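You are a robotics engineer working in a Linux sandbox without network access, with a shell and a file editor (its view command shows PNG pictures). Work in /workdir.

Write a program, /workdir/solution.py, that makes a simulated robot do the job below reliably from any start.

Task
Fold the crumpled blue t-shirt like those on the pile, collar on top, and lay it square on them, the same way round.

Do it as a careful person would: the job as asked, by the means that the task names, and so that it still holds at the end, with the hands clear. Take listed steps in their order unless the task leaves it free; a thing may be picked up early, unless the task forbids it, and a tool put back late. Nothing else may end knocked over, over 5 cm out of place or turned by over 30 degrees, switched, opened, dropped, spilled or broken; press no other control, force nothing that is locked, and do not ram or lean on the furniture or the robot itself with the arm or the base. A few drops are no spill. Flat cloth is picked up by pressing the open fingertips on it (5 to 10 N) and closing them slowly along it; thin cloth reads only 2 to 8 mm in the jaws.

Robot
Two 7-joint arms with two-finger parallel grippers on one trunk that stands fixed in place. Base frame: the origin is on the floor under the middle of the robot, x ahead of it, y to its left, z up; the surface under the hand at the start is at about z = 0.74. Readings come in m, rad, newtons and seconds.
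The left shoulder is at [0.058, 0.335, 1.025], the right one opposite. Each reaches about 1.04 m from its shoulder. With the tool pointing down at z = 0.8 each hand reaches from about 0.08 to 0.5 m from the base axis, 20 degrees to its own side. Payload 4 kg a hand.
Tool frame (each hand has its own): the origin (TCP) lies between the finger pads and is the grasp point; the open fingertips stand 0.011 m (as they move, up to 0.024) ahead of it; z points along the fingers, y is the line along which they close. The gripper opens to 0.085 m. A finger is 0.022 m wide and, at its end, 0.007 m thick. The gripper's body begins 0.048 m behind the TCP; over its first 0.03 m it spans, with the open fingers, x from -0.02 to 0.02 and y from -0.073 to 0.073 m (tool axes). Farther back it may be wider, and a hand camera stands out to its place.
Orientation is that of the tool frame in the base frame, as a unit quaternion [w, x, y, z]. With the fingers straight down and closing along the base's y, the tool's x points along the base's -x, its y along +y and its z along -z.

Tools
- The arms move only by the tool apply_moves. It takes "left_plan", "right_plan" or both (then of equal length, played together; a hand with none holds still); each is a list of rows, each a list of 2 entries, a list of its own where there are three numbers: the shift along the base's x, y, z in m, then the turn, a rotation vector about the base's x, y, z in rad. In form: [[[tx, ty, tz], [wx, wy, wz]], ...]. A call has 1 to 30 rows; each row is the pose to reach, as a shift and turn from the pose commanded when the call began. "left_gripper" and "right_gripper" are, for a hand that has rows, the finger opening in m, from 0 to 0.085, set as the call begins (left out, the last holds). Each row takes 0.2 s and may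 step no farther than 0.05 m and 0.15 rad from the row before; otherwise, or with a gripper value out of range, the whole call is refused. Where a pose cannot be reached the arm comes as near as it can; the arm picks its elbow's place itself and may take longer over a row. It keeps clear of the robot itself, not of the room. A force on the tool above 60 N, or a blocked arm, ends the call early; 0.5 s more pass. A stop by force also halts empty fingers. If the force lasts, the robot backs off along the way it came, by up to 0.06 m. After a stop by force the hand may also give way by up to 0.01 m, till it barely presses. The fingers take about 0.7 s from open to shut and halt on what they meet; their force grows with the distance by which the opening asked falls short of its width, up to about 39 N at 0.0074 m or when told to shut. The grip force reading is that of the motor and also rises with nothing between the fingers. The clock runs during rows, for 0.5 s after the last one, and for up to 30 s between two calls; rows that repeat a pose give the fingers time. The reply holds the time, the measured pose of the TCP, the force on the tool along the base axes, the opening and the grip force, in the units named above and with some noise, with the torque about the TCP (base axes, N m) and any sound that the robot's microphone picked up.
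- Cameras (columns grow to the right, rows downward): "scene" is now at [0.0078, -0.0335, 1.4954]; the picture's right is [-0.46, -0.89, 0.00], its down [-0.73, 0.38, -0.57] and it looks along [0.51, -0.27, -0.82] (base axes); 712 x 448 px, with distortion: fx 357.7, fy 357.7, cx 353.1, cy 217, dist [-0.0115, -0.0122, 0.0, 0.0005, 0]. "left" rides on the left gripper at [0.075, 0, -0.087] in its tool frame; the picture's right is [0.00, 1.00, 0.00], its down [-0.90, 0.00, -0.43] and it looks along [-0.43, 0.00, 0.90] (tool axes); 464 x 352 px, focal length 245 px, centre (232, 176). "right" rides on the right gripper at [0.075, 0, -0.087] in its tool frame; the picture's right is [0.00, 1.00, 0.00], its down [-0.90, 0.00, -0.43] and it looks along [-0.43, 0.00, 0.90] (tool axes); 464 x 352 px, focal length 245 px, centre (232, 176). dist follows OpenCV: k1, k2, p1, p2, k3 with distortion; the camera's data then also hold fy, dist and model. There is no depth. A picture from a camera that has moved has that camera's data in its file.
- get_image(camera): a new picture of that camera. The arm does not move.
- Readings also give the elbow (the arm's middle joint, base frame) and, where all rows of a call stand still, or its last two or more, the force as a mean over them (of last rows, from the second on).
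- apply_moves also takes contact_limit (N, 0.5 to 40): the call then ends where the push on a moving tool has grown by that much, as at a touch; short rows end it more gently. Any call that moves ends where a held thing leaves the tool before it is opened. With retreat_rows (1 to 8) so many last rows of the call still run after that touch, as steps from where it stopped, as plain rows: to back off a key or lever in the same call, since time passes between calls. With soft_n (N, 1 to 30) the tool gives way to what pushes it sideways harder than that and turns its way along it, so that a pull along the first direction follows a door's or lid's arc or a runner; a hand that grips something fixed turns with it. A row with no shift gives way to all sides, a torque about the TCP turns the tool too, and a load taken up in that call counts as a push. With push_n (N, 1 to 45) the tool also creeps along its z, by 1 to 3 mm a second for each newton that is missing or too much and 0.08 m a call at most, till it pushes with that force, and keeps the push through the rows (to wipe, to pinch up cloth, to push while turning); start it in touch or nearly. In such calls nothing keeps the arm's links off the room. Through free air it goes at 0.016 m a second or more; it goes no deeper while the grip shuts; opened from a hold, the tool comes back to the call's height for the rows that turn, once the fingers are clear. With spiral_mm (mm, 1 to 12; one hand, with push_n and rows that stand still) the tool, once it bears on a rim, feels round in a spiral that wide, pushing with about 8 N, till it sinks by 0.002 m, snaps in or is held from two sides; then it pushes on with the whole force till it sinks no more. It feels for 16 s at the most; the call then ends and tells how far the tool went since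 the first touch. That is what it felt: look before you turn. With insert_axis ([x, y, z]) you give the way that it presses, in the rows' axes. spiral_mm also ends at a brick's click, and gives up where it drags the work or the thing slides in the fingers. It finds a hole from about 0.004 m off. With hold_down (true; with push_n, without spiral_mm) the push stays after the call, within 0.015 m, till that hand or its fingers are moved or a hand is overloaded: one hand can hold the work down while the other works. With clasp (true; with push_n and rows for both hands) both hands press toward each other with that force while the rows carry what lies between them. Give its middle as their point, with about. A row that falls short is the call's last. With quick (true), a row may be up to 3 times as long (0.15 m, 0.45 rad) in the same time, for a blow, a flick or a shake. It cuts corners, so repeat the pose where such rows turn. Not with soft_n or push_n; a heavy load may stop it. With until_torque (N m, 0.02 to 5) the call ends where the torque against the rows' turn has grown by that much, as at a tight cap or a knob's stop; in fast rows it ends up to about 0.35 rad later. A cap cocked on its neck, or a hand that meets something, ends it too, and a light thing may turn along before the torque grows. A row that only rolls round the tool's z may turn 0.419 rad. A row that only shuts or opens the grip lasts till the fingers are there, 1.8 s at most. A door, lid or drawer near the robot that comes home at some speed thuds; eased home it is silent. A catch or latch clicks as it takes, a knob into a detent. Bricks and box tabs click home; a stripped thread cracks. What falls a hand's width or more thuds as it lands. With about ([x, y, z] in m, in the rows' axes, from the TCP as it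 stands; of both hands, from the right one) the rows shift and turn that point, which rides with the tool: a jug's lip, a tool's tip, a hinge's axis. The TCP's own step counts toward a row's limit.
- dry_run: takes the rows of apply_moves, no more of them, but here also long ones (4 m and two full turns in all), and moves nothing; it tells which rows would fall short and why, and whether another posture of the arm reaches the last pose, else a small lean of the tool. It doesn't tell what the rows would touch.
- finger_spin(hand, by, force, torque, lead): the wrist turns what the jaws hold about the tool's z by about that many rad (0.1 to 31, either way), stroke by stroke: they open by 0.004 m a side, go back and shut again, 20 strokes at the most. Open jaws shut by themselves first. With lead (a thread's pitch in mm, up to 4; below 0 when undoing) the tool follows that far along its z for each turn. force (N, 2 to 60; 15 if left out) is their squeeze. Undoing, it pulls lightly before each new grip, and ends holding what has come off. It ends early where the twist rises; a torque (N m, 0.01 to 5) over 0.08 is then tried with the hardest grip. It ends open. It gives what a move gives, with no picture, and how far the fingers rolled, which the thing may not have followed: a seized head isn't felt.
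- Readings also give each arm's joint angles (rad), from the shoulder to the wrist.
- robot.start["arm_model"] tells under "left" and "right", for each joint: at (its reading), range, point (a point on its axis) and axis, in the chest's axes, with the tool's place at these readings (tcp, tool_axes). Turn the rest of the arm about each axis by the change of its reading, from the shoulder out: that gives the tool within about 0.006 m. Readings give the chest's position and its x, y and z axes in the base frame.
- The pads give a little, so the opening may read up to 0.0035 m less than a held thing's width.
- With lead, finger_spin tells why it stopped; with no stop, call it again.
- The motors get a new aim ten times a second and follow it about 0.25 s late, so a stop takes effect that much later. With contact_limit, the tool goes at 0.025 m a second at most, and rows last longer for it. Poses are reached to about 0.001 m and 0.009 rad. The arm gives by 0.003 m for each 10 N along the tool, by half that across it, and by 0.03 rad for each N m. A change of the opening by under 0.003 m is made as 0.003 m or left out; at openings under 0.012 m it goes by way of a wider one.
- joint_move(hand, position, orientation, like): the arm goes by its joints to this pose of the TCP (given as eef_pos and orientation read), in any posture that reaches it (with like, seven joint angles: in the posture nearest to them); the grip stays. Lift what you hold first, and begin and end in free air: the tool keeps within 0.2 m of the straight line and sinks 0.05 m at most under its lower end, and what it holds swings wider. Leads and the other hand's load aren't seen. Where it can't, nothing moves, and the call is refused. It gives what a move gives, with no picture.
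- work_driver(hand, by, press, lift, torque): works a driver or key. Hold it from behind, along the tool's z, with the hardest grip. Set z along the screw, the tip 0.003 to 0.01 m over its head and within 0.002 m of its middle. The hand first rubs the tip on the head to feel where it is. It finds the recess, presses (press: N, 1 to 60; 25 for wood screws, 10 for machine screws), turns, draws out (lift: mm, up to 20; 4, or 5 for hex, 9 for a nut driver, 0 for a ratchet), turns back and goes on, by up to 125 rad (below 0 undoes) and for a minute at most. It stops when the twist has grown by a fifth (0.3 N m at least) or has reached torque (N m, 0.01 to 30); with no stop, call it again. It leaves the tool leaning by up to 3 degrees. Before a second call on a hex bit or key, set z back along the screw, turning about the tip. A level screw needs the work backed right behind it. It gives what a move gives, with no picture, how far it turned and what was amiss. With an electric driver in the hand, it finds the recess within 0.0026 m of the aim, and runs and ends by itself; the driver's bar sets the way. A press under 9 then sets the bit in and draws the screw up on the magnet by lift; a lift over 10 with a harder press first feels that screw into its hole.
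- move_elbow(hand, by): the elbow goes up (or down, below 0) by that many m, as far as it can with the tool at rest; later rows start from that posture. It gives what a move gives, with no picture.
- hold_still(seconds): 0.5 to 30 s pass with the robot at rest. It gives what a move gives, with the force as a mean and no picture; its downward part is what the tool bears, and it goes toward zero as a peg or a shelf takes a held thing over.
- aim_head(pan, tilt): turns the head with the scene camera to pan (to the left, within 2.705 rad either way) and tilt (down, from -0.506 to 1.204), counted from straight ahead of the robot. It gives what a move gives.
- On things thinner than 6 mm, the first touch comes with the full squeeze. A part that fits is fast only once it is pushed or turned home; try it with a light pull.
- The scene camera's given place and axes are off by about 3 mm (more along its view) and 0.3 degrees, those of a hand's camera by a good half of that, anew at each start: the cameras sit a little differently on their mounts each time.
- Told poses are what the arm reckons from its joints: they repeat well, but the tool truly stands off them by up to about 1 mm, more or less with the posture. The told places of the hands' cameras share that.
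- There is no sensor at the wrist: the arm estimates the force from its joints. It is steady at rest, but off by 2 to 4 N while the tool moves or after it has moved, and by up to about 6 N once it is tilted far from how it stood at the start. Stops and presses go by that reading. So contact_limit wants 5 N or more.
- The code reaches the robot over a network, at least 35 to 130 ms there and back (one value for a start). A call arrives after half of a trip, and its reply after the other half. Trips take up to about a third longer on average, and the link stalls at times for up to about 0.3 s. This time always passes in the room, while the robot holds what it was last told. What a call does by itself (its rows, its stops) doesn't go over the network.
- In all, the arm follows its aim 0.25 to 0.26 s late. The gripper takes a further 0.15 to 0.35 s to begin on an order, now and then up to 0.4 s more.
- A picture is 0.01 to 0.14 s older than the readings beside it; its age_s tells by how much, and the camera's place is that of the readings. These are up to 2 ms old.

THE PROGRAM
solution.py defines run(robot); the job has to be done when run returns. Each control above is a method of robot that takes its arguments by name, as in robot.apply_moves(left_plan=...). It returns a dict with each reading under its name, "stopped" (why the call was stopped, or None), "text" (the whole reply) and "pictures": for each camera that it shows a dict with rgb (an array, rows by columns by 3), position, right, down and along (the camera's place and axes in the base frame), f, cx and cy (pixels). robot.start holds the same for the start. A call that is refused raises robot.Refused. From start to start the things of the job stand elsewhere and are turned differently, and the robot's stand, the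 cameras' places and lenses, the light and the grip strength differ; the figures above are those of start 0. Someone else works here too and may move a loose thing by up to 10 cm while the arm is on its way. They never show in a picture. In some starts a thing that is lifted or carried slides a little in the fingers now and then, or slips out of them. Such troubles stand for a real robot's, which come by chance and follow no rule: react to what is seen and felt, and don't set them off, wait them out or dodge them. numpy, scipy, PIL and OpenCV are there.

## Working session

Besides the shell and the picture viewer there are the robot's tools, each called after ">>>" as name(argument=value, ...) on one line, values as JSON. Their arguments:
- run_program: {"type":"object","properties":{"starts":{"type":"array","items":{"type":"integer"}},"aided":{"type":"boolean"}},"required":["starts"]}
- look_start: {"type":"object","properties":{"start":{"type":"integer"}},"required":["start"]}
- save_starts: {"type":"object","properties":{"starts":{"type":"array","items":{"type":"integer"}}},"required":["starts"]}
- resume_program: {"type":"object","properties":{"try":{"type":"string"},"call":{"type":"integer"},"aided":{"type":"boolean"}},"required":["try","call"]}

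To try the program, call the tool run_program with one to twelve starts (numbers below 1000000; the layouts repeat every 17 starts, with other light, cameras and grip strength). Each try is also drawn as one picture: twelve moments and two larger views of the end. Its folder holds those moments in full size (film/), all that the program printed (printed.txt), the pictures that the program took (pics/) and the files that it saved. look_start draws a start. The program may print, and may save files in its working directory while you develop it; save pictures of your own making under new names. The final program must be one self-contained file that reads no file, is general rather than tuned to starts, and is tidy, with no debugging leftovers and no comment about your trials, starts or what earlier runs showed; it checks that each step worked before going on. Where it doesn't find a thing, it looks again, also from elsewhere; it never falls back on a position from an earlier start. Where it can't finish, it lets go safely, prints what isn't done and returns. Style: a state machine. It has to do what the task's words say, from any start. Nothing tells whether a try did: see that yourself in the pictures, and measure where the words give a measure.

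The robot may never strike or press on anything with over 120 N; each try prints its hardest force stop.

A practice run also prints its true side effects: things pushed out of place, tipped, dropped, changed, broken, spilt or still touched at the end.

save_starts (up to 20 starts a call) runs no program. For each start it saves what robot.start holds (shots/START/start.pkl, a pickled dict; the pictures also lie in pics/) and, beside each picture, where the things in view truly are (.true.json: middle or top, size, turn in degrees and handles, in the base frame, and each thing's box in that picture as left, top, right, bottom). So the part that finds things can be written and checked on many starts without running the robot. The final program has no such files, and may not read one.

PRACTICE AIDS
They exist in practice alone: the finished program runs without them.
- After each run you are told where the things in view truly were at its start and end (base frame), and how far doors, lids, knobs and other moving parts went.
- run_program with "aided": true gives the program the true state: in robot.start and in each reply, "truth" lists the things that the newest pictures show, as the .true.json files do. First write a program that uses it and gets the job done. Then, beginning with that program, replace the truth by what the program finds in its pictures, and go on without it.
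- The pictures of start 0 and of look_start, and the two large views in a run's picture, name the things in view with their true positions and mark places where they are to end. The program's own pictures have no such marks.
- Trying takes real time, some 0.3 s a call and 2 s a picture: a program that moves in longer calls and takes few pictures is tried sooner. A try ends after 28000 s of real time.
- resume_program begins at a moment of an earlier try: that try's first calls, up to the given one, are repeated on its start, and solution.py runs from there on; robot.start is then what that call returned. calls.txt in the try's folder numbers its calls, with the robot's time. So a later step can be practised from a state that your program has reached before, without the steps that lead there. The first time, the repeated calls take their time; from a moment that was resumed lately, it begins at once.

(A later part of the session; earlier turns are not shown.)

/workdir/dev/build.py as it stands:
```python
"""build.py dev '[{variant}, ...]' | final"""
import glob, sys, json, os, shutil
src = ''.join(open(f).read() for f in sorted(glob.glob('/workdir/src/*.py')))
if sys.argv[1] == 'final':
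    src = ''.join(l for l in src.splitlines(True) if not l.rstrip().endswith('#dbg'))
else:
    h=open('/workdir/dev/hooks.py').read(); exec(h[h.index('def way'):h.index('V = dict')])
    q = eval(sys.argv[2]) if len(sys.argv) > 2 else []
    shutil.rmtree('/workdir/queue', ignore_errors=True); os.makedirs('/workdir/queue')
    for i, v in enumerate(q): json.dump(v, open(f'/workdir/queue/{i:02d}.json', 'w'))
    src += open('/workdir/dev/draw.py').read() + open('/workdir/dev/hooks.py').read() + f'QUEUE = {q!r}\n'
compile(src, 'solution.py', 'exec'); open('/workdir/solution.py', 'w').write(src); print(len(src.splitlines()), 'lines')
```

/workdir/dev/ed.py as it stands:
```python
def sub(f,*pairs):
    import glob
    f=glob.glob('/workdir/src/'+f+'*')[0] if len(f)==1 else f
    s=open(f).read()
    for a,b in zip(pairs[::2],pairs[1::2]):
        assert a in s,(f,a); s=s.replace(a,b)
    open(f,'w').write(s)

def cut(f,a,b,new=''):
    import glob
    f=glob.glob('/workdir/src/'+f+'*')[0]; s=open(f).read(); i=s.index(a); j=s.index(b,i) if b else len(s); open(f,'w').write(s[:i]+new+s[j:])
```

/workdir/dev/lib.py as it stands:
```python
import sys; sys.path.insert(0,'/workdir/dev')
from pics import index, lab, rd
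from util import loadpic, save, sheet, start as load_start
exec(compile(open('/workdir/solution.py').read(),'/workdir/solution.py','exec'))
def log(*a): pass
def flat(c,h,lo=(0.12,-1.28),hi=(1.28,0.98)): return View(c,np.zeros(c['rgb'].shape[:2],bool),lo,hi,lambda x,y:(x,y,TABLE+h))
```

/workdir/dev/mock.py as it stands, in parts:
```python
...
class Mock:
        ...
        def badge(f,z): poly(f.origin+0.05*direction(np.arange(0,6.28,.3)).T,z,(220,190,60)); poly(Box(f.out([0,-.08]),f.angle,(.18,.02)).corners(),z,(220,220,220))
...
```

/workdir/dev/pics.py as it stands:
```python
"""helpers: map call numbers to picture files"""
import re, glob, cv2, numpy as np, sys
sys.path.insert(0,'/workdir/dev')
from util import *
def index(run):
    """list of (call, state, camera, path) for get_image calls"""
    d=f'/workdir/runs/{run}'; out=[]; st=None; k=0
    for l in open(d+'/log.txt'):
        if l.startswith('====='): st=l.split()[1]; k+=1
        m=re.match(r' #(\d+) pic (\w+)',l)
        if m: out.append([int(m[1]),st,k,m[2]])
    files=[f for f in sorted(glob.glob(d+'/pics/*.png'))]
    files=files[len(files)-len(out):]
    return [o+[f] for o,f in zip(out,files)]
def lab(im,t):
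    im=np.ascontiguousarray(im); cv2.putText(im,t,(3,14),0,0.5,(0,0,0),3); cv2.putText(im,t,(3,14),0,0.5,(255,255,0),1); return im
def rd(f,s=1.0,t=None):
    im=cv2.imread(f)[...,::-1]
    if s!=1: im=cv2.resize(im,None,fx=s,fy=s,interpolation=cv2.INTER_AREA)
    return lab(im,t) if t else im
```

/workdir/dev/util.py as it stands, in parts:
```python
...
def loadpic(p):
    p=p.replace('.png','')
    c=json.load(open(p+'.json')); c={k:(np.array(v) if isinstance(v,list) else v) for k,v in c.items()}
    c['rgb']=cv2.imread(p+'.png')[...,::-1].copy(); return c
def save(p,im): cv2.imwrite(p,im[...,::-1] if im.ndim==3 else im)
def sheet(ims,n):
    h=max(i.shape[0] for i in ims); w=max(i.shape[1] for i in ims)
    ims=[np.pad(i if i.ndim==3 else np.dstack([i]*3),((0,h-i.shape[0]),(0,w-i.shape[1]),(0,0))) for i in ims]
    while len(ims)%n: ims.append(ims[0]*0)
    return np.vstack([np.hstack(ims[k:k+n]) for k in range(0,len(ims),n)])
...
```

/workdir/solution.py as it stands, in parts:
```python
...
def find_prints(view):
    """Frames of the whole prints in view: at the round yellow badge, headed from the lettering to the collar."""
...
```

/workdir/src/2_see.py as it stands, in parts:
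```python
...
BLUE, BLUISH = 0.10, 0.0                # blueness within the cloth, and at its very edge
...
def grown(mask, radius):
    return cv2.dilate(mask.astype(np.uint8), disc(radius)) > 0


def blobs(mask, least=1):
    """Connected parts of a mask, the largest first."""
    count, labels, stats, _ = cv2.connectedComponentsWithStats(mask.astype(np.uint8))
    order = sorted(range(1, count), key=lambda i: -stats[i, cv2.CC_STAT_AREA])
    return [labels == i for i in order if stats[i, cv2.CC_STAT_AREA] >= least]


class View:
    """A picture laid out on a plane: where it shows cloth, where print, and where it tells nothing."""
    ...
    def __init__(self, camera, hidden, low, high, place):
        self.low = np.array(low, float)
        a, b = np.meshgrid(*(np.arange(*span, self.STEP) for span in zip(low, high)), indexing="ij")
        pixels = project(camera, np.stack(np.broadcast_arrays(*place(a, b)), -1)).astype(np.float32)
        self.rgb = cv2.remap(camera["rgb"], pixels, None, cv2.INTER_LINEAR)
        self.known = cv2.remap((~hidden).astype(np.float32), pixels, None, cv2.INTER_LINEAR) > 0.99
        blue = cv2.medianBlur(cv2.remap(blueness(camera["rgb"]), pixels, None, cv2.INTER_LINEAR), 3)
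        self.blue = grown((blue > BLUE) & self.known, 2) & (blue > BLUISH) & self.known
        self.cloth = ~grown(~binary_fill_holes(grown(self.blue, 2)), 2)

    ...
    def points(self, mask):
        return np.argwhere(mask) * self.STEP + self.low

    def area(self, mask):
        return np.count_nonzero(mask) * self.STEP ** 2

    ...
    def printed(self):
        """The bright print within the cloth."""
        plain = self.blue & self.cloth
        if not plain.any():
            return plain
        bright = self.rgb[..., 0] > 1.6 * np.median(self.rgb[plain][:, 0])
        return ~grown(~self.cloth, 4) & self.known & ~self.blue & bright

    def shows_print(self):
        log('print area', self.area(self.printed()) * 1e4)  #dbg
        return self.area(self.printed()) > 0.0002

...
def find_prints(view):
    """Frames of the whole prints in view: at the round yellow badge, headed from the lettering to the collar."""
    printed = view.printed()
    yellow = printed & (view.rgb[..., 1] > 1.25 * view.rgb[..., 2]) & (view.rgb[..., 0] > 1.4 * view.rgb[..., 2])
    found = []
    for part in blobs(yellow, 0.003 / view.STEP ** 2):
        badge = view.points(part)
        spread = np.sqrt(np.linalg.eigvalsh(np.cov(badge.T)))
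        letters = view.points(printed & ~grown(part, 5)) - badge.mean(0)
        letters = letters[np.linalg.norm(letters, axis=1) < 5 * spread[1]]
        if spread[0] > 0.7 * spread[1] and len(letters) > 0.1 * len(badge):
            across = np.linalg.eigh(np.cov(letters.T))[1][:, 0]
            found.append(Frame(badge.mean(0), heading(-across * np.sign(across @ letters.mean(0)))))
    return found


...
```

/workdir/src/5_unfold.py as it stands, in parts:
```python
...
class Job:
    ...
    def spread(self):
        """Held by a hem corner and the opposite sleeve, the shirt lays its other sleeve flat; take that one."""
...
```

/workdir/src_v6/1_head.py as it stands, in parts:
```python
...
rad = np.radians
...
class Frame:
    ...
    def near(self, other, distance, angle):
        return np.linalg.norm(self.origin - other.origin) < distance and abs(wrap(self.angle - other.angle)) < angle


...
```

>>> run_program(starts=[85,86,87,90,91,94,95,97,98,99,101,104])

```text
start 85: the program ran to its end; ended at 533 s after 300 calls; force stops 0; side effects: none; picture: runs/018_start85/film.png
truly, at the start (base frame, m): blue work t-shirt middle [0.508, -0.065, 0.782], its own corners (two of the hem, then the upper outer ends) [[0.439, -0.111, 0.741], [0.535, -0.094, 0.799], [0.455, -0.18, 0.741], [0.476, -0.05, 0.741]], the middle of its top edge [0.515, -0.151, 0.742], 14% lying open; folded blue t-shirt middle [0.577, -0.415, 0.769], turned -79.0 degrees; folded blue t-shirt middle [0.581, -0.414, 0.749], turned -82.0 degrees
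truly, at the end (base frame, m): blue work t-shirt middle [0.552, -0.436, 0.792], its own corners (two of the hem, then the upper outer ends) [[0.676, -0.379, 0.781], [0.655, -0.44, 0.785], [0.606, -0.367, 0.78], [0.619, -0.462, 0.79]], the middle of its top edge [0.741, -0.396, 0.782], 30% lying open
spread: stopped in row 15 (right hand): the held thing left the tool; the commanded pose is now the measured one
take_lowest: the cloth slipped out of the fingers

start 86: the program ran to its end; ended at 246 s after 117 calls; force stops 0; side effects: none; picture: runs/018_start86/film.png
truly, at the start (base frame, m): blue work t-shirt middle [0.431, -0.024, 0.782], its own corners (two of the hem, then the upper outer ends) [[0.358, -0.064, 0.741], [0.455, -0.055, 0.799], [0.369, -0.134, 0.741], [0.4, -0.006, 0.741]], the middle of its top edge [0.431, -0.11, 0.742], 14% lying open; folded blue t-shirt middle [0.459, -0.383, 0.769], turned -86.0 degrees; folded blue t-shirt middle [0.464, -0.387, 0.749], turned -89.0 degrees
truly, at the end (base frame, m): blue work t-shirt middle [0.44, -0.382, 0.79], its own corners (two of the hem, then the upper outer ends) [[0.578, -0.342, 0.781], [0.584, -0.437, 0.78], [0.478, -0.328, 0.78], [0.517, -0.418, 0.784]], the middle of its top edge [0.626, -0.38, 0.781], 30% lying open

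start 87: the program ran to its end; ended at 1180 s after 591 calls; force stops 0; side effects: none; picture: runs/018_start87/film.png
truly, at the start (base frame, m): blue work t-shirt middle [0.401, 0.097, 0.782], its own corners (two of the hem, then the upper outer ends) [[0.319, 0.085, 0.741], [0.414, 0.06, 0.799], [0.306, 0.015, 0.741], [0.378, 0.125, 0.741]], the middle of its top edge [0.372, 0.017, 0.742], 14% lying open; folded blue t-shirt middle [0.448, -0.233, 0.769], turned -100.0 degrees; folded blue t-shirt middle [0.451, -0.242, 0.749], turned -103.0 degrees
truly, at the end (base frame, m): blue work t-shirt middle [0.428, -0.229, 0.791], its own corners (two of the hem, then the upper outer ends) [[0.574, -0.234, 0.781], [0.562, -0.318, 0.786], [0.496, -0.185, 0.78], [0.484, -0.27, 0.786]], the middle of its top edge [0.596, -0.278, 0.781], 28% lying open
take_waist: the hem does not lie on the table
take_crease: the waist fold is out of place
raise_shirt: stopped in row 19 (left hand): the held thing left the tool; the commanded pose is now the measured one
check_stack: the shirt does not lie square on the pile
Not done: the shirt does not lie smooth.

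start 90: the program ran to its end; ended at 243 s after 108 calls; force stops 0; side effects: none; picture: runs/018_start90/film.png
truly, at the start (base frame, m): blue work t-shirt middle [0.458, -0.447, 0.782], its own corners (two of the hem, then the upper outer ends) [[0.376, -0.456, 0.741], [0.469, -0.485, 0.799], [0.359, -0.525, 0.741], [0.436, -0.419, 0.741]], the middle of its top edge [0.425, -0.526, 0.742], 14% lying open; folded blue t-shirt middle [0.494, -0.84, 0.769], turned -88.0 degrees; folded blue t-shirt middle [0.5, -0.847, 0.749], turned -91.0 degrees
truly, at the end (base frame, m): blue work t-shirt middle [0.481, -0.844, 0.789], its own corners (two of the hem, then the upper outer ends) [[0.621, -0.794, 0.781], [0.624, -0.881, 0.781], [0.521, -0.78, 0.78], [0.55, -0.881, 0.787]], the middle of its top edge [0.667, -0.858, 0.781], 29% lying open

start 91: the program ran to its end; ended at 236 s after 114 calls; force stops 0; side effects: none; picture: runs/018_start91/film.png
truly, at the start (base frame, m): blue work t-shirt middle [0.393, 0.118, 0.782], its own corners (two of the hem, then the upper outer ends) [[0.314, 0.094, 0.741], [0.41, 0.082, 0.799], [0.31, 0.024, 0.741], [0.367, 0.141, 0.741]], the middle of its top edge [0.375, 0.034, 0.742], 14% lying open; folded blue t-shirt middle [0.495, -0.314, 0.769], turned -91.0 degrees; folded blue t-shirt middle [0.5, -0.324, 0.749], turned -93.0 degrees
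truly, at the end (base frame, m): blue work t-shirt middle [0.476, -0.323, 0.789], its own corners (two of the hem, then the upper outer ends) [[0.617, -0.267, 0.781], [0.613, -0.364, 0.78], [0.538, -0.287, 0.78], [0.511, -0.386, 0.789]], the middle of its top edge [0.654, -0.304, 0.781], 29% lying open

start 94: the program ran to its end; ended at 241 s after 104 calls; force stops 0; side effects: none; picture: runs/018_start94/film.png
truly, at the start (base frame, m): blue work t-shirt middle [0.372, -0.434, 0.782], its own corners (two of the hem, then the upper outer ends) [[0.307, -0.485, 0.741], [0.401, -0.461, 0.799], [0.33, -0.552, 0.741], [0.339, -0.422, 0.741]], the middle of its top edge [0.387, -0.519, 0.742], 14% lying open
truly, at the end (base frame, m): blue work t-shirt middle [0.512, -0.778, 0.79], its own corners (two of the hem, then the upper outer ends) [[0.644, -0.705, 0.781], [0.653, -0.795, 0.781], [0.549, -0.719, 0.78], [0.587, -0.814, 0.794]], the middle of its top edge [0.698, -0.754, 0.781], 30% lying open

start 95: the program ran to its end; ended at 1527 s after 733 calls; force stops 0; side effects: none; picture: runs/018_start95/film.png
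truly, at the start (base frame, m): blue work t-shirt middle [0.584, -0.244, 0.782], its own corners (two of the hem, then the upper outer ends) [[0.518, -0.294, 0.741], [0.612, -0.271, 0.799], [0.539, -0.362, 0.741], [0.55, -0.231, 0.741]], the middle of its top edge [0.597, -0.329, 0.742], 14% lying open; folded blue t-shirt middle [0.637, -0.656, 0.769], turned -87.0 degrees; folded blue t-shirt middle [0.642, -0.661, 0.749], turned -90.0 degrees
truly, at the end (base frame, m): blue work t-shirt middle [0.619, -0.088, 0.781], its own corners (two of the hem, then the upper outer ends) [[0.612, 0.044, 0.775], [0.564, -0.109, 0.741], [0.621, 0.047, 0.744], [0.605, -0.07, 0.815]], the middle of its top edge [0.609, -0.145, 0.793], 15% lying open
take_lowest: the cloth slipped out of the fingers
take_crease: the halved shirt does not lie face up
take_crease: the halved shirt does not lie face up
take_crease: the halved shirt does not lie face up
take_crease: the halved shirt does not lie face up
raise_shirt: stopped in row 19 (right hand): the held thing left the tool; the commanded pose is now the measured one
take_crease: the halved shirt does not lie face up
take_crease: the halved shirt does not lie face up
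Not done: the shirt is not folded and laid on the pile.

start 97: the program ran to its end; ended at 311 s after 154 calls; force stops 0; side effects: none; picture: runs/018_start97/film.png
truly, at the start (base frame, m): blue work t-shirt middle [0.407, -0.006, 0.782], its own corners (two of the hem, then the upper outer ends) [[0.33, -0.035, 0.741], [0.427, -0.04, 0.799], [0.331, -0.106, 0.741], [0.379, 0.016, 0.741]], the middle of its top edge [0.395, -0.091, 0.742], 14% lying open; folded blue t-shirt middle [0.569, -0.401, 0.769], turned -92.0 degrees; folded blue t-shirt middle [0.574, -0.412, 0.749], turned -94.0 degrees
truly, at the end (base frame, m): blue work t-shirt middle [0.538, -0.416, 0.79], its own corners (two of the hem, then the upper outer ends) [[0.69, -0.373, 0.781], [0.687, -0.452, 0.781], [0.587, -0.361, 0.78], [0.592, -0.442, 0.798]], the middle of its top edge [0.718, -0.425, 0.781], 28% lying open

start 98: the program ran to its end; ended at 356 s after 182 calls; force stops 0; side effects: none; picture: runs/018_start98/film.png
truly, at the start (base frame, m): blue work t-shirt middle [0.551, -0.231, 0.782], its own corners (two of the hem, then the upper outer ends) [[0.478, -0.27, 0.741], [0.575, -0.262, 0.799], [0.488, -0.34, 0.741], [0.52, -0.213, 0.741]], the middle of its top edge [0.55, -0.317, 0.742], 14% lying open
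truly, at the end (base frame, m): blue work t-shirt middle [0.638, -0.617, 0.79], its own corners (two of the hem, then the upper outer ends) [[0.786, -0.579, 0.791], [0.762, -0.664, 0.781], [0.693, -0.562, 0.78], [0.706, -0.658, 0.792]], the middle of its top edge [0.822, -0.643, 0.781], 30% lying open

start 99: the program ran to its end; ended at 1507 s after 795 calls; force stops 0; side effects: none; picture: runs/018_start99/film.png
truly, at the start (base frame, m): blue work t-shirt middle [0.536, -0.19, 0.782], its own corners (two of the hem, then the upper outer ends) [[0.457, -0.216, 0.741], [0.554, -0.225, 0.799], [0.456, -0.287, 0.741], [0.509, -0.167, 0.741]], the middle of its top edge [0.52, -0.274, 0.742], 14% lying open; folded blue t-shirt middle [0.598, -0.564, 0.769], turned -97.0 degrees; folded blue t-shirt middle [0.602, -0.576, 0.749], turned -99.0 degrees
truly, at the end (base frame, m): blue work t-shirt middle [0.699, 0.01, 0.747], its own corners (two of the hem, then the upper outer ends) [[0.624, 0.127, 0.752], [0.901, 0.262, 0.742], [0.363, 0.147, 0.746], [0.868, -0.348, 0.742]], the middle of its top edge [0.519, -0.199, 0.742], 68% lying open
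spread: stopped in row 10 (right hand): the held thing left the tool; the commanded pose is now the measured one
pick_up: the fingers caught no cloth
take_crease: the halved shirt does not lie face up
take_crease: the halved shirt does not lie face up
take_crease: the halved shirt does not lie face up
take_crease: the halved shirt does not lie face up
Not done: the shirt is not folded and laid on the pile.

start 101: the program ran to its end; ended at 235 s after 118 calls; force stops 0; side effects: none; picture: runs/018_start101/film.png
truly, at the start (base frame, m): blue work t-shirt middle [0.336, -0.244, 0.782], its own corners (two of the hem, then the upper outer ends) [[0.266, -0.289, 0.741], [0.363, -0.273, 0.799], [0.283, -0.358, 0.741], [0.304, -0.229, 0.741]], the middle of its top edge [0.342, -0.33, 0.742], 14% lying open; folded blue t-shirt middle [0.475, -0.558, 0.769], turned -100.0 degrees; folded blue t-shirt middle [0.477, -0.567, 0.749], turned -102.0 degrees
truly, at the end (base frame, m): blue work t-shirt middle [0.443, -0.555, 0.792], its own corners (two of the hem, then the upper outer ends) [[0.576, -0.564, 0.781], [0.516, -0.611, 0.794], [0.522, -0.504, 0.78], [0.5, -0.615, 0.795]], the middle of its top edge [0.632, -0.594, 0.781], 30% lying open

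start 104: the program ran to its end; ended at 450 s after 221 calls; force stops 0; side effects: none; picture: runs/018_start104/film.png
truly, at the start (base frame, m): blue work t-shirt middle [0.401, 0.097, 0.782], its own corners (two of the hem, then the upper outer ends) [[0.319, 0.085, 0.741], [0.414, 0.06, 0.799], [0.306, 0.015, 0.741], [0.378, 0.125, 0.741]], the middle of its top edge [0.372, 0.017, 0.742], 14% lying open; folded blue t-shirt middle [0.448, -0.233, 0.769], turned -100.0 degrees; folded blue t-shirt middle [0.451, -0.242, 0.749], turned -102.0 degrees
truly, at the end (base frame, m): blue work t-shirt middle [0.427, -0.226, 0.79], its own corners (two of the hem, then the upper outer ends) [[0.565, -0.223, 0.781], [0.561, -0.309, 0.781], [0.499, -0.182, 0.78], [0.476, -0.269, 0.792]], the middle of its top edge [0.605, -0.262, 0.781], 29% lying open
take_crease: the halved shirt does not lie face up
```

```bash
cd /workdir && cp solution.py final_018.py && cp -r src src_v7 && cat > dev/allhalf.py <<'EOF'
"""scene pictures with both arms parked that show yellow outside the pile"""
import sys,glob,json,pickle; sys.path.insert(0,'/workdir/dev'); exec(open('/workdir/dev/lib.py').read())
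ims=[];keep=[]
for s in sys.argv[2:]:
    d=f'/workdir/runs/{sys.argv[1]}_start{s}'; C=[l.split() for l in open(d+'/calls.txt')]
    G=[i for i,c in enumerate(C) if c[3]=='get_image']; F=sorted(glob.glob(d+'/pics/*.png'),key=lambda f:int(f.split('/')[-1].split('_')[0]))[3:]
    print(s,len(G),len(F)); last=-99
    for i,f in zip(G,F):
        if 'scene' not in f or C[i-1][3]!='joint_move': continue
        c=loadpic(f); v=flat(c,0.006); B=find_prints(v)
        print(' ',C[i][:2],f[-13:],[(b.origin.round(2).tolist(),round(np.degrees(b.angle))) for b in B])
        ims.append(lab(cv2.resize(c['rgb'][40:360,60:660],None,fx=.5,fy=.5,interpolation=cv2.INTER_AREA),f'{s} {f[-13:-10]} {C[i][1]}'))
save('/tmp/s.png',sheet(ims,6))
EOF
python dev/allhalf.py 018 95 99 104
```

```text
95 187 187
  ['14', '29.5'] 017_scene.png [([0.62, -0.69], 3)]
  ['59', '109.8'] 072_scene.png [([0.62, -0.69], 3)]
  ['95', '182.6'] 114_scene.png [([0.62, -0.69], 3)]
  ['118', '246.7'] 141_scene.png []
  ['124', '262.4'] 148_scene.png [([0.61, -0.69], 2)]
  ['183', '361.3'] 209_scene.png [([0.61, -0.69], 2)]
  ['205', '424.1'] 233_scene.png []
  ['211', '439.2'] 239_scene.png [([0.61, -0.69], 1)]
  ['264', '537.6'] 293_scene.png [([0.61, -0.69], 1)]
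  ['285', '600.0'] 315_scene.png [([0.62, -0.34], -7)]
  ['292', '616.4'] 322_scene.png [([0.61, -0.69], 1)]
  ['339', '694.5'] 369_scene.png [([0.61, -0.69], 1)]
  ['376', '769.6'] 406_scene.png [([0.61, -0.69], 1)]
  ['398', '831.9'] 429_scene.png []
  ['404', '846.5'] 435_scene.png [([0.62, -0.69], 2)]
  ['444', '916.9'] 475_scene.png [([0.62, -0.69], 2)]
  ['457', '947.2'] 488_scene.png [([0.62, -0.69], 2)]
  ['493', '1014.6'] 524_scene.png [([0.62, -0.69], 2)]
  ['532', '1093.4'] 563_scene.png [([0.62, -0.69], 2)]
  ['554', '1157.8'] 586_scene.png [([0.63, -0.33], -6)]
  ['561', '1176.2'] 593_scene.png [([0.61, -0.69], 1)]
  ['602', '1248.4'] 634_scene.png [([0.61, -0.69], 1)]
  ['639', '1325.0'] 671_scene.png [([0.61, -0.69], 1)]
  ['661', '1387.8'] 693_scene.png []
  ['667', '1404.1'] 699_scene.png [([0.62, -0.69], 1)]
  ['714', '1484.9'] 746_scene.png [([0.62, -0.69], 1)]
99 230 230
  ['14', '27.3'] 017_scene.png [([0.59, -0.58], -7)]
  ['47', '89.5'] 057_scene.png [([0.59, -0.58], -7)]
  ['88', '155.9'] 103_scene.png [([0.59, -0.58], -7)]
  ['158', '269.7'] 180_scene.png [([0.59, -0.58], -7)]
  ['169', '286.5'] 191_scene.png [([0.59, -0.58], -7)]
  ['203', '349.1'] 225_scene.png [([0.59, -0.58], -7)]
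  ['224', '409.0'] 248_scene.png [([0.58, -0.37], -6)]
  ['230', '423.2'] 254_scene.png [([0.58, -0.58], -7)]
  ['319', '573.1'] 343_scene.png [([0.58, -0.58], -7)]
  ['375', '670.5'] 399_scene.png [([0.58, -0.58], -7)]
  ['415', '749.5'] 439_scene.png [([0.58, -0.58], -7)]
  ['435', '810.3'] 460_scene.png [([0.58, -0.38], -8)]
  ['441', '822.8'] 466_scene.png [([0.58, -0.58], -8)]
  ['486', '900.3'] 511_scene.png [([0.58, -0.58], -8)]
  ['526', '975.2'] 551_scene.png [([0.58, -0.58], -8)]
  ['546', '1036.4'] 572_scene.png [([0.58, -0.38], -10)]
  ['552', '1050.5'] 578_scene.png [([0.58, -0.58], -10)]
  ['613', '1154.3'] 639_scene.png [([0.58, -0.58], -9)]
  ['655', '1225.8'] 681_scene.png [([0.58, -0.58], -9)]
  ['692', '1295.5'] 718_scene.png [([0.58, -0.58], -9)]
  ['731', '1365.6'] 757_scene.png [([0.58, -0.58], -9)]
  ['751', '1423.5'] 777_scene.png [([0.59, -0.38], -12)]
  ['757', '1436.9'] 783_scene.png [([0.59, -0.58], -10)]
104 54 54
  ['15', '30.4'] 019_scene.png [([0.42, -0.24], -10)]
  ['72', '125.5'] 086_scene.png [([0.42, -0.24], -10)]
  ['94', '182.1'] 113_scene.png [([0.43, -0.16], -10)]
  ['102', '195.6'] 122_scene.png [([0.42, -0.24], -11)]
  ['137', '255.7'] 161_scene.png [([0.42, -0.24], -11), ([0.67, 0.22], -140)]
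  ['171', '333.4'] 198_scene.png [([0.42, -0.24], -11)]
  ['191', '390.5'] 220_scene.png [([0.42, -0.16], -10), ([0.51, 0.27], -94)]
  ['221', '449.9'] 251_scene.png [([0.45, -0.25], -14)]
```

View /tmp/s.png

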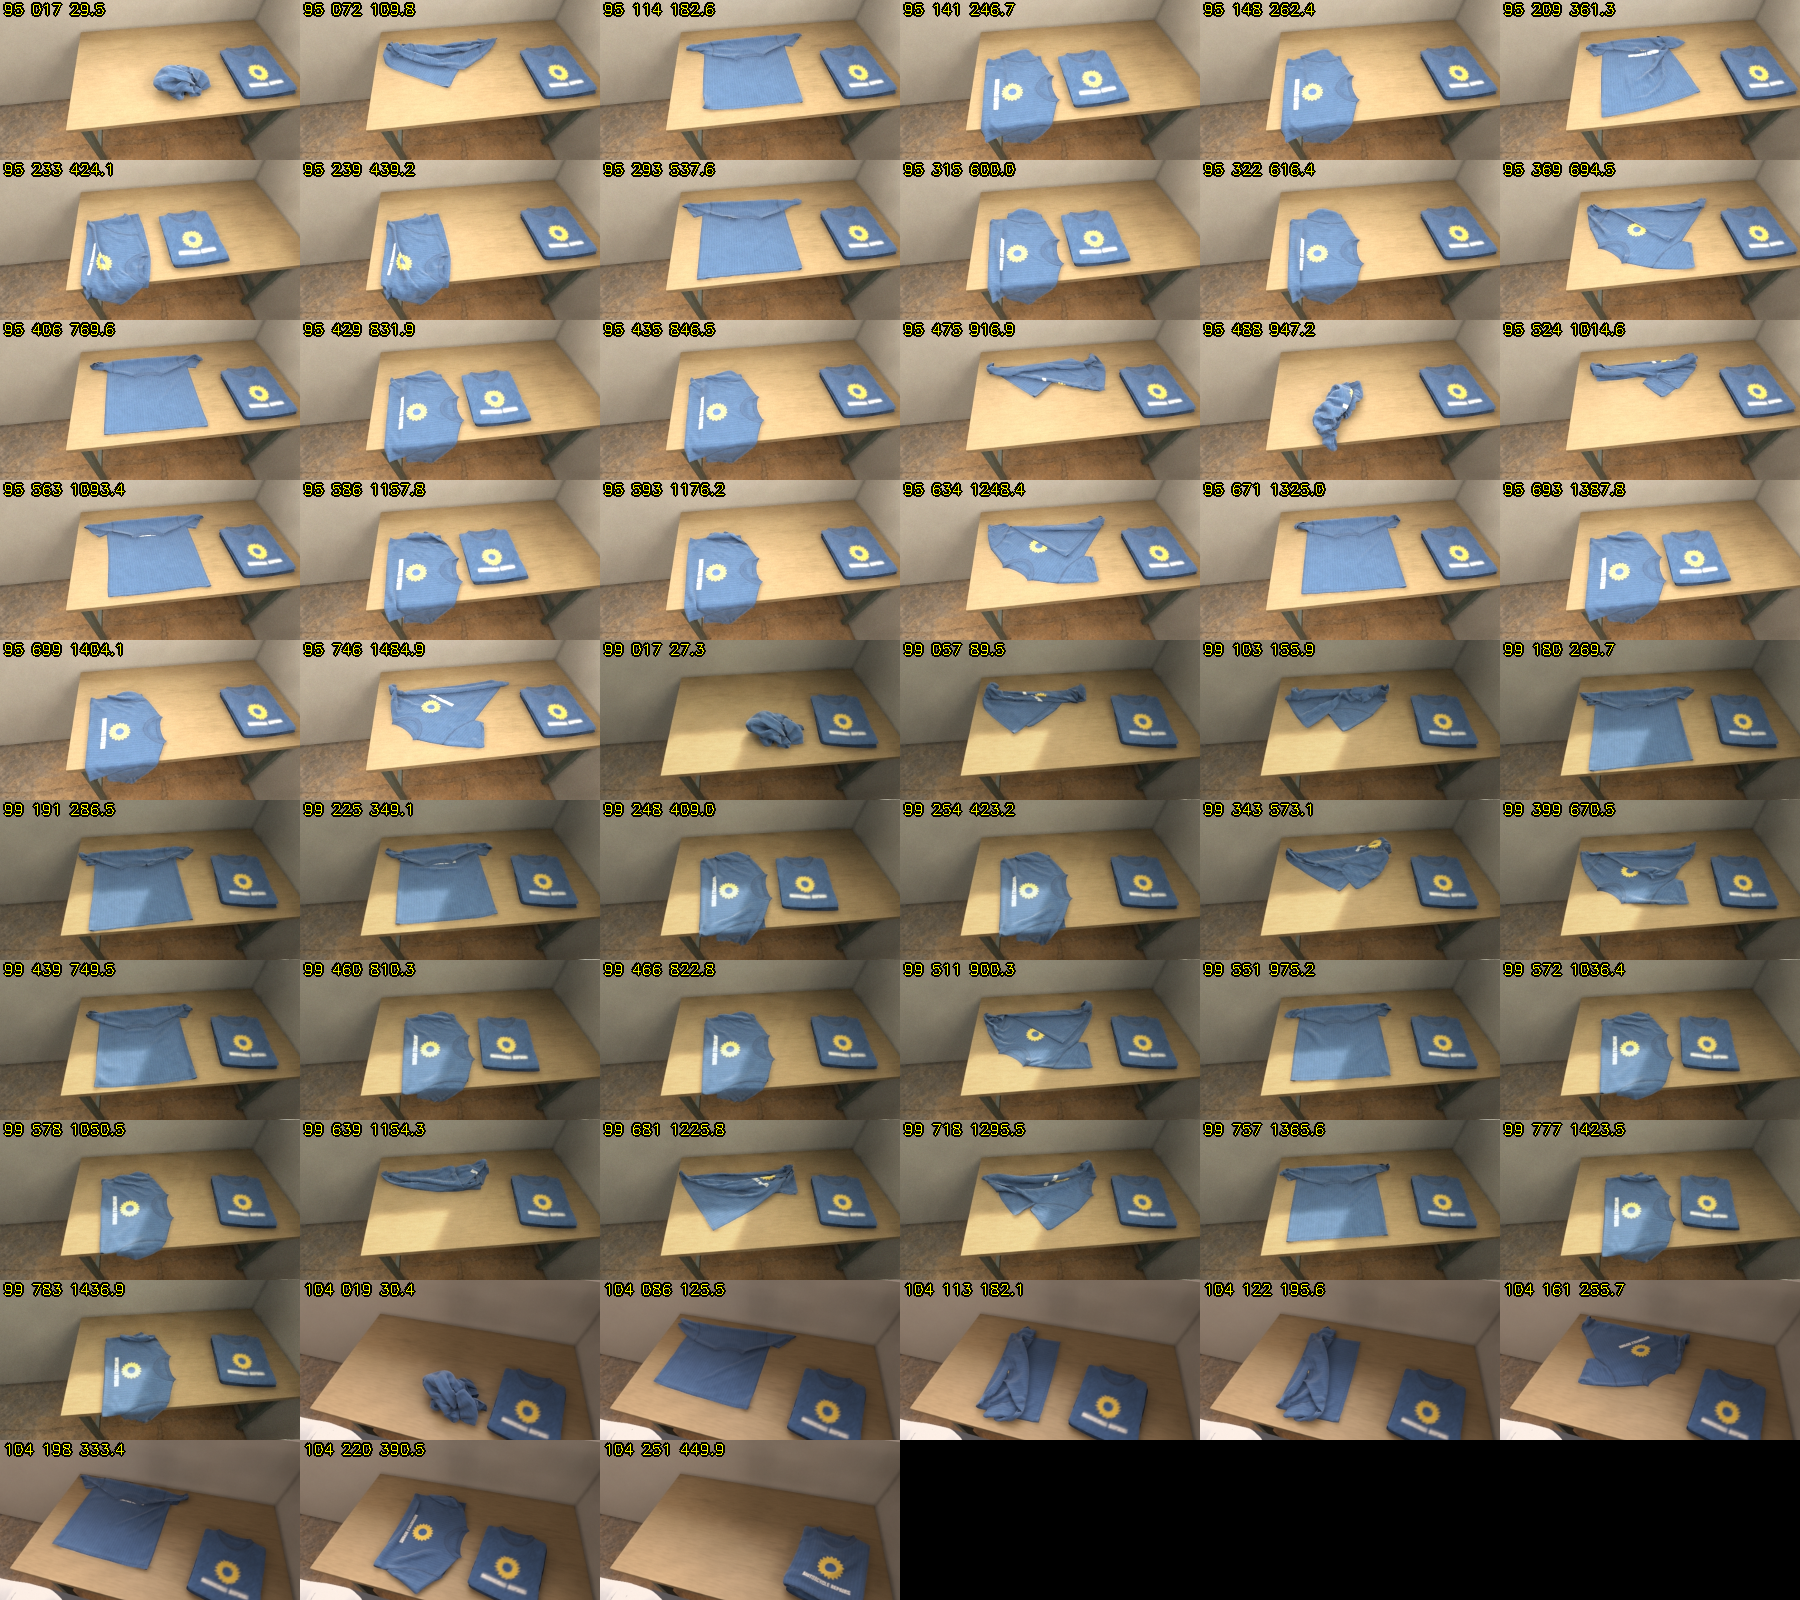

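```bash
cd /workdir && ls shots | tr '\n' ' ' && python - <<'EOF'
import sys,glob; sys.path.insert(0,'/workdir/dev'); exec(open('/workdir/dev/lib.py').read())
ims=[]
for s,n in((95,'141'),(95,'315'),(95,'369'),(99,'248'),(99,'777'),(104,'220')):
    v=flat(loadpic(f'runs/018_start{s}/pics/{n}_scene.png'),0.006,(0.25,-0.85),(0.95,0.45)); p=v.printed()
    for b in blobs(p,100): 
        P=v.points(b); print(s,n,P.mean(0).round(2),round(v.area(b)*1e4),np.sqrt(np.linalg.eigvalsh(np.cov(P.T))).round(3),np.median(v.rgb[b],0),'cloth',np.median(v.rgb[v.blue&grown(b,8)],0))
    im=v.rgb.copy(); im[p]=[255,0,0]; im[~v.cloth]//=2; ims+=[v.rgb[::-1,::-1],im[::-1,::-1]]
save('/tmp/s.png',sheet(ims,4))
EOF
```

```text
0 1 10 11 12 13 14 15 16 17 18 19 2 3 4 5 6 7 8 9 95 141 [ 0.61 -0.32] 78 [0.027 0.03 ] [254. 254. 185.] cloth [132. 163. 201.]
95 141 [0.58 0.1 ] 66 [0.027 0.028] [254. 254. 202.] cloth [143. 175. 214.]
95 141 [ 0.53 -0.29] 20 [0.006 0.029] [254. 255. 255.] cloth [148. 175. 215.]
95 141 [0.61 0.17] 16 [0.004 0.031] [254. 254. 255.] cloth [141. 173. 213.]
95 141 [ 0.54 -0.38] 14 [0.005 0.021] [253. 254. 255.] cloth [139.  166.5 205. ]
95 141 [0.52 0.17] 10 [0.004 0.02 ] [255. 255. 255.] cloth [141. 173. 214.]
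95 315 [ 0.61 -0.33] 78 [0.027 0.03 ] [254.  254.  182.5] cloth [132. 163. 201.]
95 315 [0.56 0.07] 66 [0.027 0.028] [254. 254. 203.] cloth [144. 175. 215.]
95 315 [ 0.53 -0.33] 34 [0.006 0.052] [254. 254. 255.] cloth [142. 172. 211.]
95 315 [0.61 0.15] 10 [0.003 0.028] [254. 255. 255.] cloth [139. 170. 207.]
95 369 [ 0.61 -0.69] 72 [0.027 0.029] [254. 249. 139.] cloth [114. 138. 169.]
95 369 [ 0.71 -0.03] 54 [0.023 0.028] [253.  253.  187.5] cloth [139. 169. 204.]
95 369 [ 0.53 -0.65] 19 [0.006 0.028] [253. 253. 254.] cloth [129. 152. 185.]
95 369 [ 0.53 -0.75] 14 [0.005 0.022] [253. 253. 252.] cloth [115. 138. 171.]
99 248 [ 0.58 -0.37] 81 [0.027 0.03 ] [228. 207. 115.] cloth [ 88. 112. 134.]
99 248 [0.58 0.04] 67 [0.027 0.028] [240. 244. 197.] cloth [135. 163. 185.]
99 248 [ 0.5  -0.36] 37 [0.006 0.052] [220. 221. 210.] cloth [ 97. 120. 143.]
99 248 [0.58 0.12] 26 [0.004 0.053] [233. 239. 236.] cloth [132. 160. 186.]
99 777 [ 0.59 -0.38] 80 [0.027 0.03 ] [228. 205. 114.] cloth [ 88. 110. 132.]
99 777 [0.58 0.03] 69 [0.027 0.028] [241. 243. 190.] cloth [134. 162. 186.]
99 777 [ 0.51 -0.37] 38 [0.007 0.053] [218. 220. 208.] cloth [ 96. 119. 142.]
99 777 [0.58 0.1 ] 29 [0.005 0.052] [234. 239. 234.] cloth [133. 162. 189.]
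104 220 [ 0.42 -0.15] 81 [0.028 0.03 ] [191. 154.  79.] cloth [ 63.  79. 104.]
104 220 [0.51 0.27] 76 [0.028 0.028] [218. 177.  94.] cloth [ 76.  92. 116.]
104 220 [ 0.34 -0.14] 31 [0.005 0.053] [194. 184. 178.] cloth [ 78.  94. 122.]
104 220 [0.52 0.34] 23 [0.004 0.054] [169. 160. 158.] cloth [ 76.  90. 115.]
```

View /tmp/s.png

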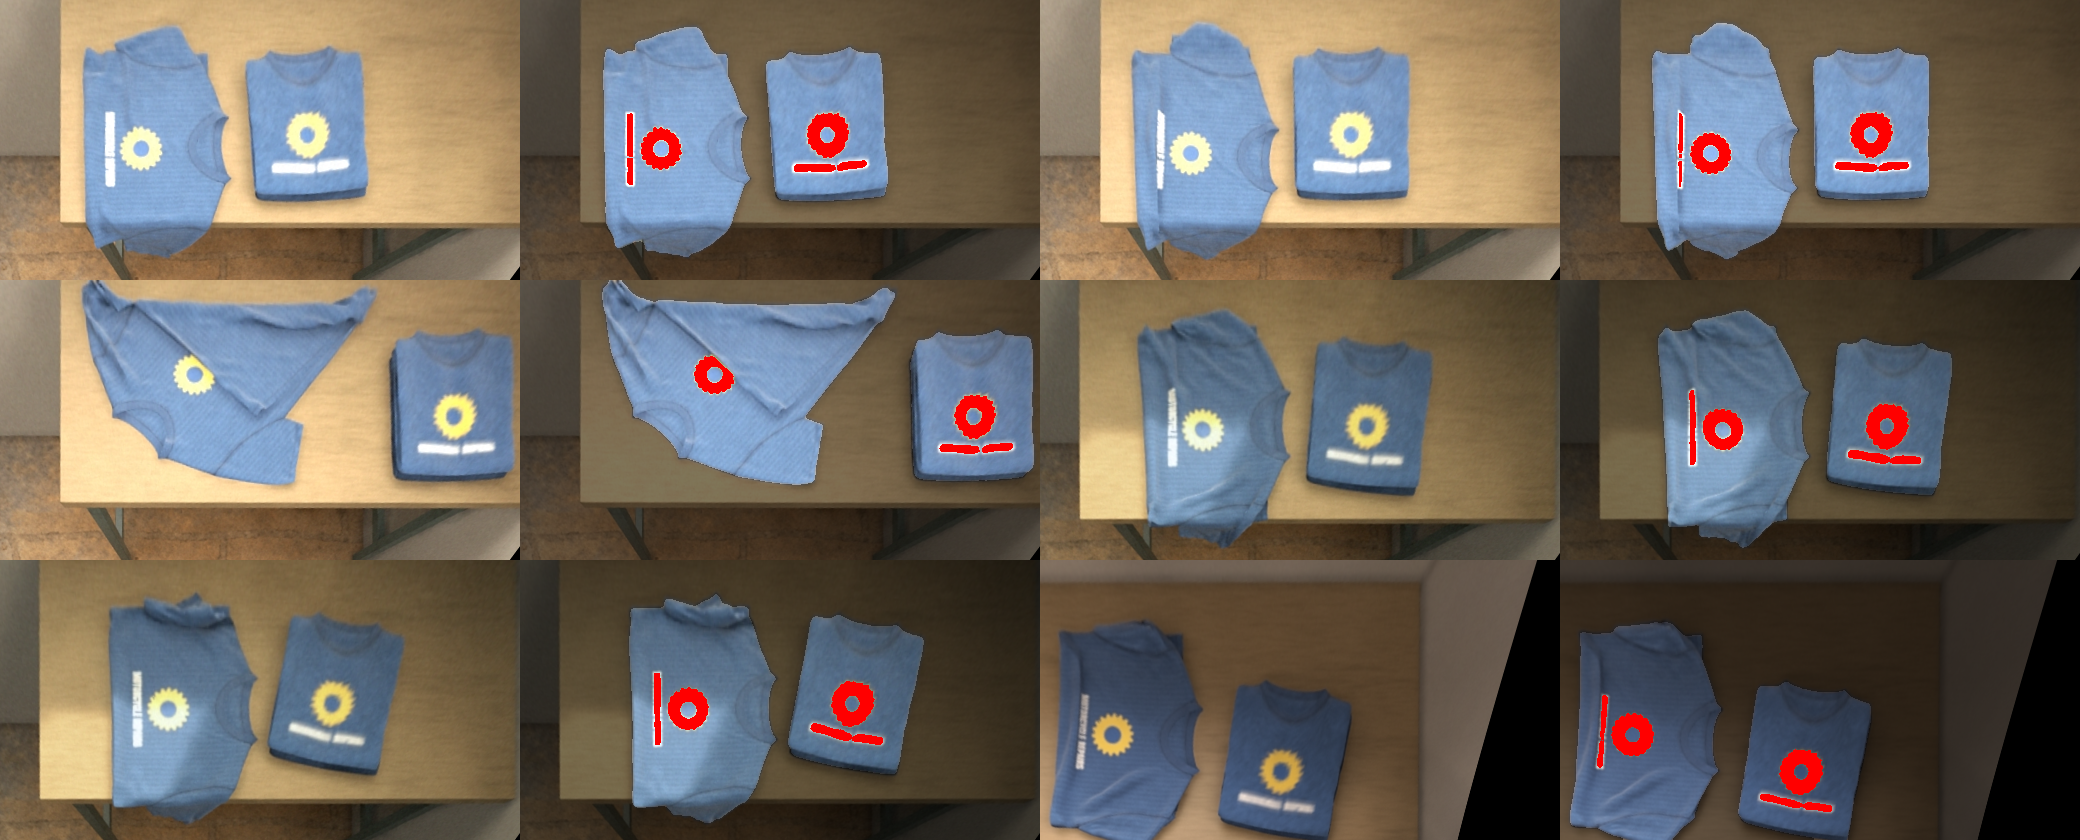

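>>> save_starts(starts=[1000,1001,1002,1003,1004,1005,1006,1007,1008,1009,1010,1011,1012,1013,1014,1015,1016,1017,1018,1019])

```text
shots/1000: start.pkl, pics/000_scene.true.json, pics/000_right.true.json, pics/000_left.true.json
shots/1001: start.pkl, pics/000_scene.true.json, pics/000_right.true.json, pics/000_left.true.json
shots/1002: start.pkl, pics/000_scene.true.json, pics/000_right.true.json, pics/000_left.true.json
shots/1003: start.pkl, pics/000_scene.true.json, pics/000_right.true.json, pics/000_left.true.json
shots/1004: start.pkl, pics/000_scene.true.json, pics/000_right.true.json, pics/000_left.true.json
shots/1005: start.pkl, pics/000_scene.true.json, pics/000_right.true.json, pics/000_left.true.json
shots/1006: start.pkl, pics/000_scene.true.json, pics/000_right.true.json, pics/000_left.true.json
shots/1007: start.pkl, pics/000_scene.true.json, pics/000_right.true.json, pics/000_left.true.json
shots/1008: start.pkl, pics/000_scene.true.json, pics/000_right.true.json, pics/000_left.true.json
shots/1009: start.pkl, pics/000_scene.true.json, pics/000_right.true.json, pics/000_left.true.json
shots/1010: start.pkl, pics/000_scene.true.json, pics/000_right.true.json, pics/000_left.true.json
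shots/1011: start.pkl, pics/000_scene.true.json, pics/000_right.true.json, pics/000_left.true.json
shots/1012: start.pkl, pics/000_scene.true.json, pics/000_right.true.json, pics/000_left.true.json
shots/1013: start.pkl, pics/000_scene.true.json, pics/000_right.true.json, pics/000_left.true.json
shots/1014: start.pkl, pics/000_scene.true.json, pics/000_right.true.json, pics/000_left.true.json
shots/1015: start.pkl, pics/000_scene.true.json, pics/000_right.true.json, pics/000_left.true.json
shots/1016: start.pkl, pics/000_scene.true.json, pics/000_right.true.json, pics/000_left.true.json
shots/1017: start.pkl, pics/000_scene.true.json, pics/000_right.true.json, pics/000_left.true.json
shots/1018: start.pkl, pics/000_scene.true.json, pics/000_right.true.json, pics/000_left.true.json
shots/1019: start.pkl, pics/000_scene.true.json, pics/000_right.true.json, pics/000_left.true.json
```

```bash
cd /workdir && cat > /tmp/e6.py <<'EOF'
import sys; sys.path.insert(0,'/workdir/dev')
from ed import *
sub('2','''        self.blue = grown((blue > BLUE) & self.known, 2) & (blue > BLUISH) & self.known
''','''        self.pale = (blue <= BLUE) & self.known
        self.blue = grown((blue > BLUE) & self.known, 2) & (blue > BLUISH) & self.known
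''',
"1.6 * np.median(self.rgb[plain][:, 0])","min(1.6 * np.median(self.rgb[plain][:, 0]), 205)",
"return ~grown(~self.cloth, 4) & self.known & ~self.blue & bright","return ~grown(~self.cloth, 4) & self.pale & bright",
"        return self.area(self.printed()) > 0.0002","        return self.area(self.printed() & ~self.blue) > 0.0002",
"at the round yellow badge","at the ring-shaped badge",
'''    yellow = printed & (view.rgb[..., 1] > 1.25 * view.rgb[..., 2]) & (view.rgb[..., 0] > 1.4 * view.rgb[..., 2])
''','',
"blobs(yellow, 0.003","blobs(printed & ~view.blue, 0.003",
"        if spread[0] > 0.7 * spread[1] and len(letters) > 0.1 * len(badge):",
"        ring = spread[0] > 0.7 * spread[1] and np.linalg.norm(badge - badge.mean(0), axis=1).min() > view.STEP\n        if ring and len(letters) > 0.1 * len(badge):")
EOF
python /tmp/e6.py; python dev/build.py final; cat > dev/t_print.py <<'EOF'
import sys,glob; sys.path.insert(0,'/workdir/dev'); exec(open('/workdir/dev/lib.py').read())
cv2.setNumThreads(1)
O={}; exec(open('/workdir/final_018.py').read(),O)
F=[]
for d in sorted(glob.glob('runs/01[4-8]_start*')):
    C=[l.split() for l in open(d+'/calls.txt')]; G=[i for i,c in enumerate(C) if c[3]=='get_image']
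    P=sorted(glob.glob(d+'/pics/*.png'),key=lambda f:int(f.split('/')[-1].split('_')[0]))[3:]
    S=[f for i,f in zip(G,P) if 'scene' in f and C[i-1][3]=='joint_move']; H=[f for i,f in zip(G,P) if 'right' in f and C[i-1][3]=='hold_still']
    F+=P[:1]+S[-3:]+H[:2]+H[2:][-1:]
F+=sorted(glob.glob('shots/10??/pics/000_scene.png'))
for f in F[int(sys.argv[1])::2]:
    c=loadpic(f); a=(c,np.zeros(c['rgb'].shape[:2],bool),(0.15,-1.1),(1.05,0.6),lambda x,y:(x,y,0.765))
    v=View(*a); N=find_prints(v); v.__class__=O['View']; M=O['find_prints'](v)
    s=lambda B:[(b.origin.round(3).tolist(),round(np.degrees(b.angle),1)) for b in B]
    same=len(N)==len(M) and all(any(n.near(m,0.002,rad(1.5)) for m in M) for n in N)
    print('same' if same else 'DIFF',f,*(() if same else ('old',s(M),'new',s(N))),len(N))
EOF
time (python dev/t_print.py 0 > /tmp/a.txt & python dev/t_print.py 1 > /tmp/b.txt; wait); cat /tmp/a.txt /tmp/b.txt | grep -c same; cat /tmp/a.txt /tmp/b.txt | grep -E "DIFF| 0$" | sort | sed 's/np.float64//g'
```

```text
1316 lines
381
DIFF runs/014_start20/pics/154_scene.png old [([0.725, -0.367], (6.6))] new [] 0
DIFF runs/014_start20/pics/164_scene.png old [([0.721, -0.457], (4.8))] new [([0.711, -0.451], (1.0))] 1
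DIFF runs/014_start30/pics/006_scene.png old [([0.627, -0.607], (-5.0))] new [] 0
DIFF runs/014_start33/pics/163_scene.png old [([0.473, -0.499], (-11.3))] new [([0.473, -0.498], (-9.7))] 1
DIFF runs/015_start37/pics/226_scene.png old [([0.722, -0.26], (0.2))] new [] 0
DIFF runs/015_start43/pics/113_scene.png old [([0.47, -0.296], (9.8))] new [([0.468, -0.294], (10.1))] 1
DIFF runs/015_start45/pics/127_scene.png old [([0.531, -0.308], (2.4)), ([0.574, 0.083], (-92.3))] new [([0.53, -0.306], (2.4)), ([0.572, 0.081], (-92.2))] 2
DIFF runs/015_start49/pics/151_scene.png old [([0.601, -0.267], (-0.1))] new [([0.583, 0.123], (-90.1)), ([0.6, -0.266], (-0.5))] 2
DIFF runs/015_start49/pics/171_scene.png old [([0.601, -0.267], (-0.2))] new [([0.582, 0.123], (-90.3)), ([0.6, -0.266], (-0.7))] 2
DIFF runs/015_start49/pics/221_scene.png old [([0.602, -0.268], (-0.1))] new [([0.601, -0.266], (-0.2))] 1
DIFF runs/016_start57/pics/015_right.png old [([0.454, -0.315], (-0.9))] new [([0.452, -0.314], (-1.5))] 1
DIFF runs/016_start57/pics/219_scene.png old [([0.504, -0.217], (3.5))] new [([0.503, -0.215], (5.0))] 1
DIFF runs/016_start57/pics/239_scene.png old [([0.455, -0.298], (-1.2))] new [([0.453, -0.297], (-1.2))] 1
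DIFF runs/016_start58/pics/154_right.png old [([0.579, -0.333], (-6.7))] new [([0.575, -0.331], (-6.7))] 1
DIFF runs/016_start59/pics/290_scene.png old [([0.518, -0.707], (-7.9))] new [([0.517, -0.706], (-8.3)), ([0.587, 0.008], (48.6))] 2
DIFF runs/016_start59/pics/296_scene.png old [([0.518, -0.707], (-7.9))] new [([0.517, -0.706], (-8.2)), ([0.587, 0.008], (47.6))] 2
DIFF runs/016_start59/pics/302_scene.png old [([0.518, -0.707], (-7.9))] new [([0.517, -0.706], (-8.2)), ([0.587, 0.008], (47.5))] 2
DIFF runs/016_start63/pics/279_scene.png old [([0.531, -0.399], (-1.8)), ([0.616, 0.029], (-136.8))] new [([0.613, 0.031], (-136.7)), ([0.531, -0.399], (-2.0))] 2
DIFF runs/017_start75/pics/006_scene.png old [([0.573, -0.668], (-1.0))] new [([0.571, -0.667], (-0.8))] 1
DIFF runs/017_start75/pics/015_right.png old [([0.57, -0.667], (-1.1))] new [([0.568, -0.666], (-1.1))] 1
DIFF runs/017_start75/pics/077_scene.png old [([0.573, -0.668], (-1.0))] new [([0.571, -0.667], (-1.1))] 1
DIFF runs/017_start75/pics/137_scene.png old [([0.606, -0.702], (1.2))] new [([0.604, -0.703], (3.2))] 1
DIFF runs/017_start80/pics/168_scene.png old [] new [([0.545, -0.441], (-8.5))] 1
DIFF runs/018_start87/pics/615_right.png old [([0.415, -0.151], (-13.5))] new [([0.414, -0.149], (-13.4))] 1
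DIFF runs/018_start90/pics/073_scene.png old [([0.469, -0.868], (1.8))] new [] 0
DIFF runs/018_start95/pics/693_scene.png old [([0.604, -0.336], (-11.1))] new [([0.599, -0.325], (-0.6)), ([0.562, 0.059], (-91.6))] 2
DIFF runs/018_start95/pics/699_scene.png old [([0.606, -0.673], (1.0))] new [([0.606, -0.671], (0.7)), ([0.561, 0.058], (-92.0))] 2
DIFF runs/018_start95/pics/746_scene.png old [([0.606, -0.673], (1.0))] new [([0.606, -0.671], (0.7)), ([0.72, -0.008], (140.0))] 2
DIFF runs/018_start99/pics/777_scene.png old [([0.577, -0.374], (-11.6))] new [([0.576, -0.373], (-11.8)), ([0.563, 0.028], (-89.5))] 2
DIFF runs/018_start99/pics/783_scene.png old [([0.573, -0.565], (-9.9))] new [([0.573, -0.564], (-10.0)), ([0.563, 0.027], (-89.6))] 2
DIFF shots/1011/pics/000_scene.png old [([0.534, -0.735], (-6.1))] new [([0.532, -0.733], (-6.6))] 1
DIFF shots/1017/pics/000_scene.png old [([0.561, -0.567], (-7.3))] new [([0.56, -0.565], (-7.5))] 1
same runs/014_start32/pics/114_scene.png 0
same runs/016_start66/pics/110_scene.png 0
same runs/016_start66/pics/121_scene.png 0
same runs/016_start66/pics/132_scene.png 0
same shots/1006/pics/000_scene.png 0
same shots/1008/pics/000_scene.png 0
same shots/1012/pics/000_scene.png 0
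same shots/1014/pics/000_scene.png 0
real	0m25.302s
user	0m35.934s
sys	0m6.909s
```

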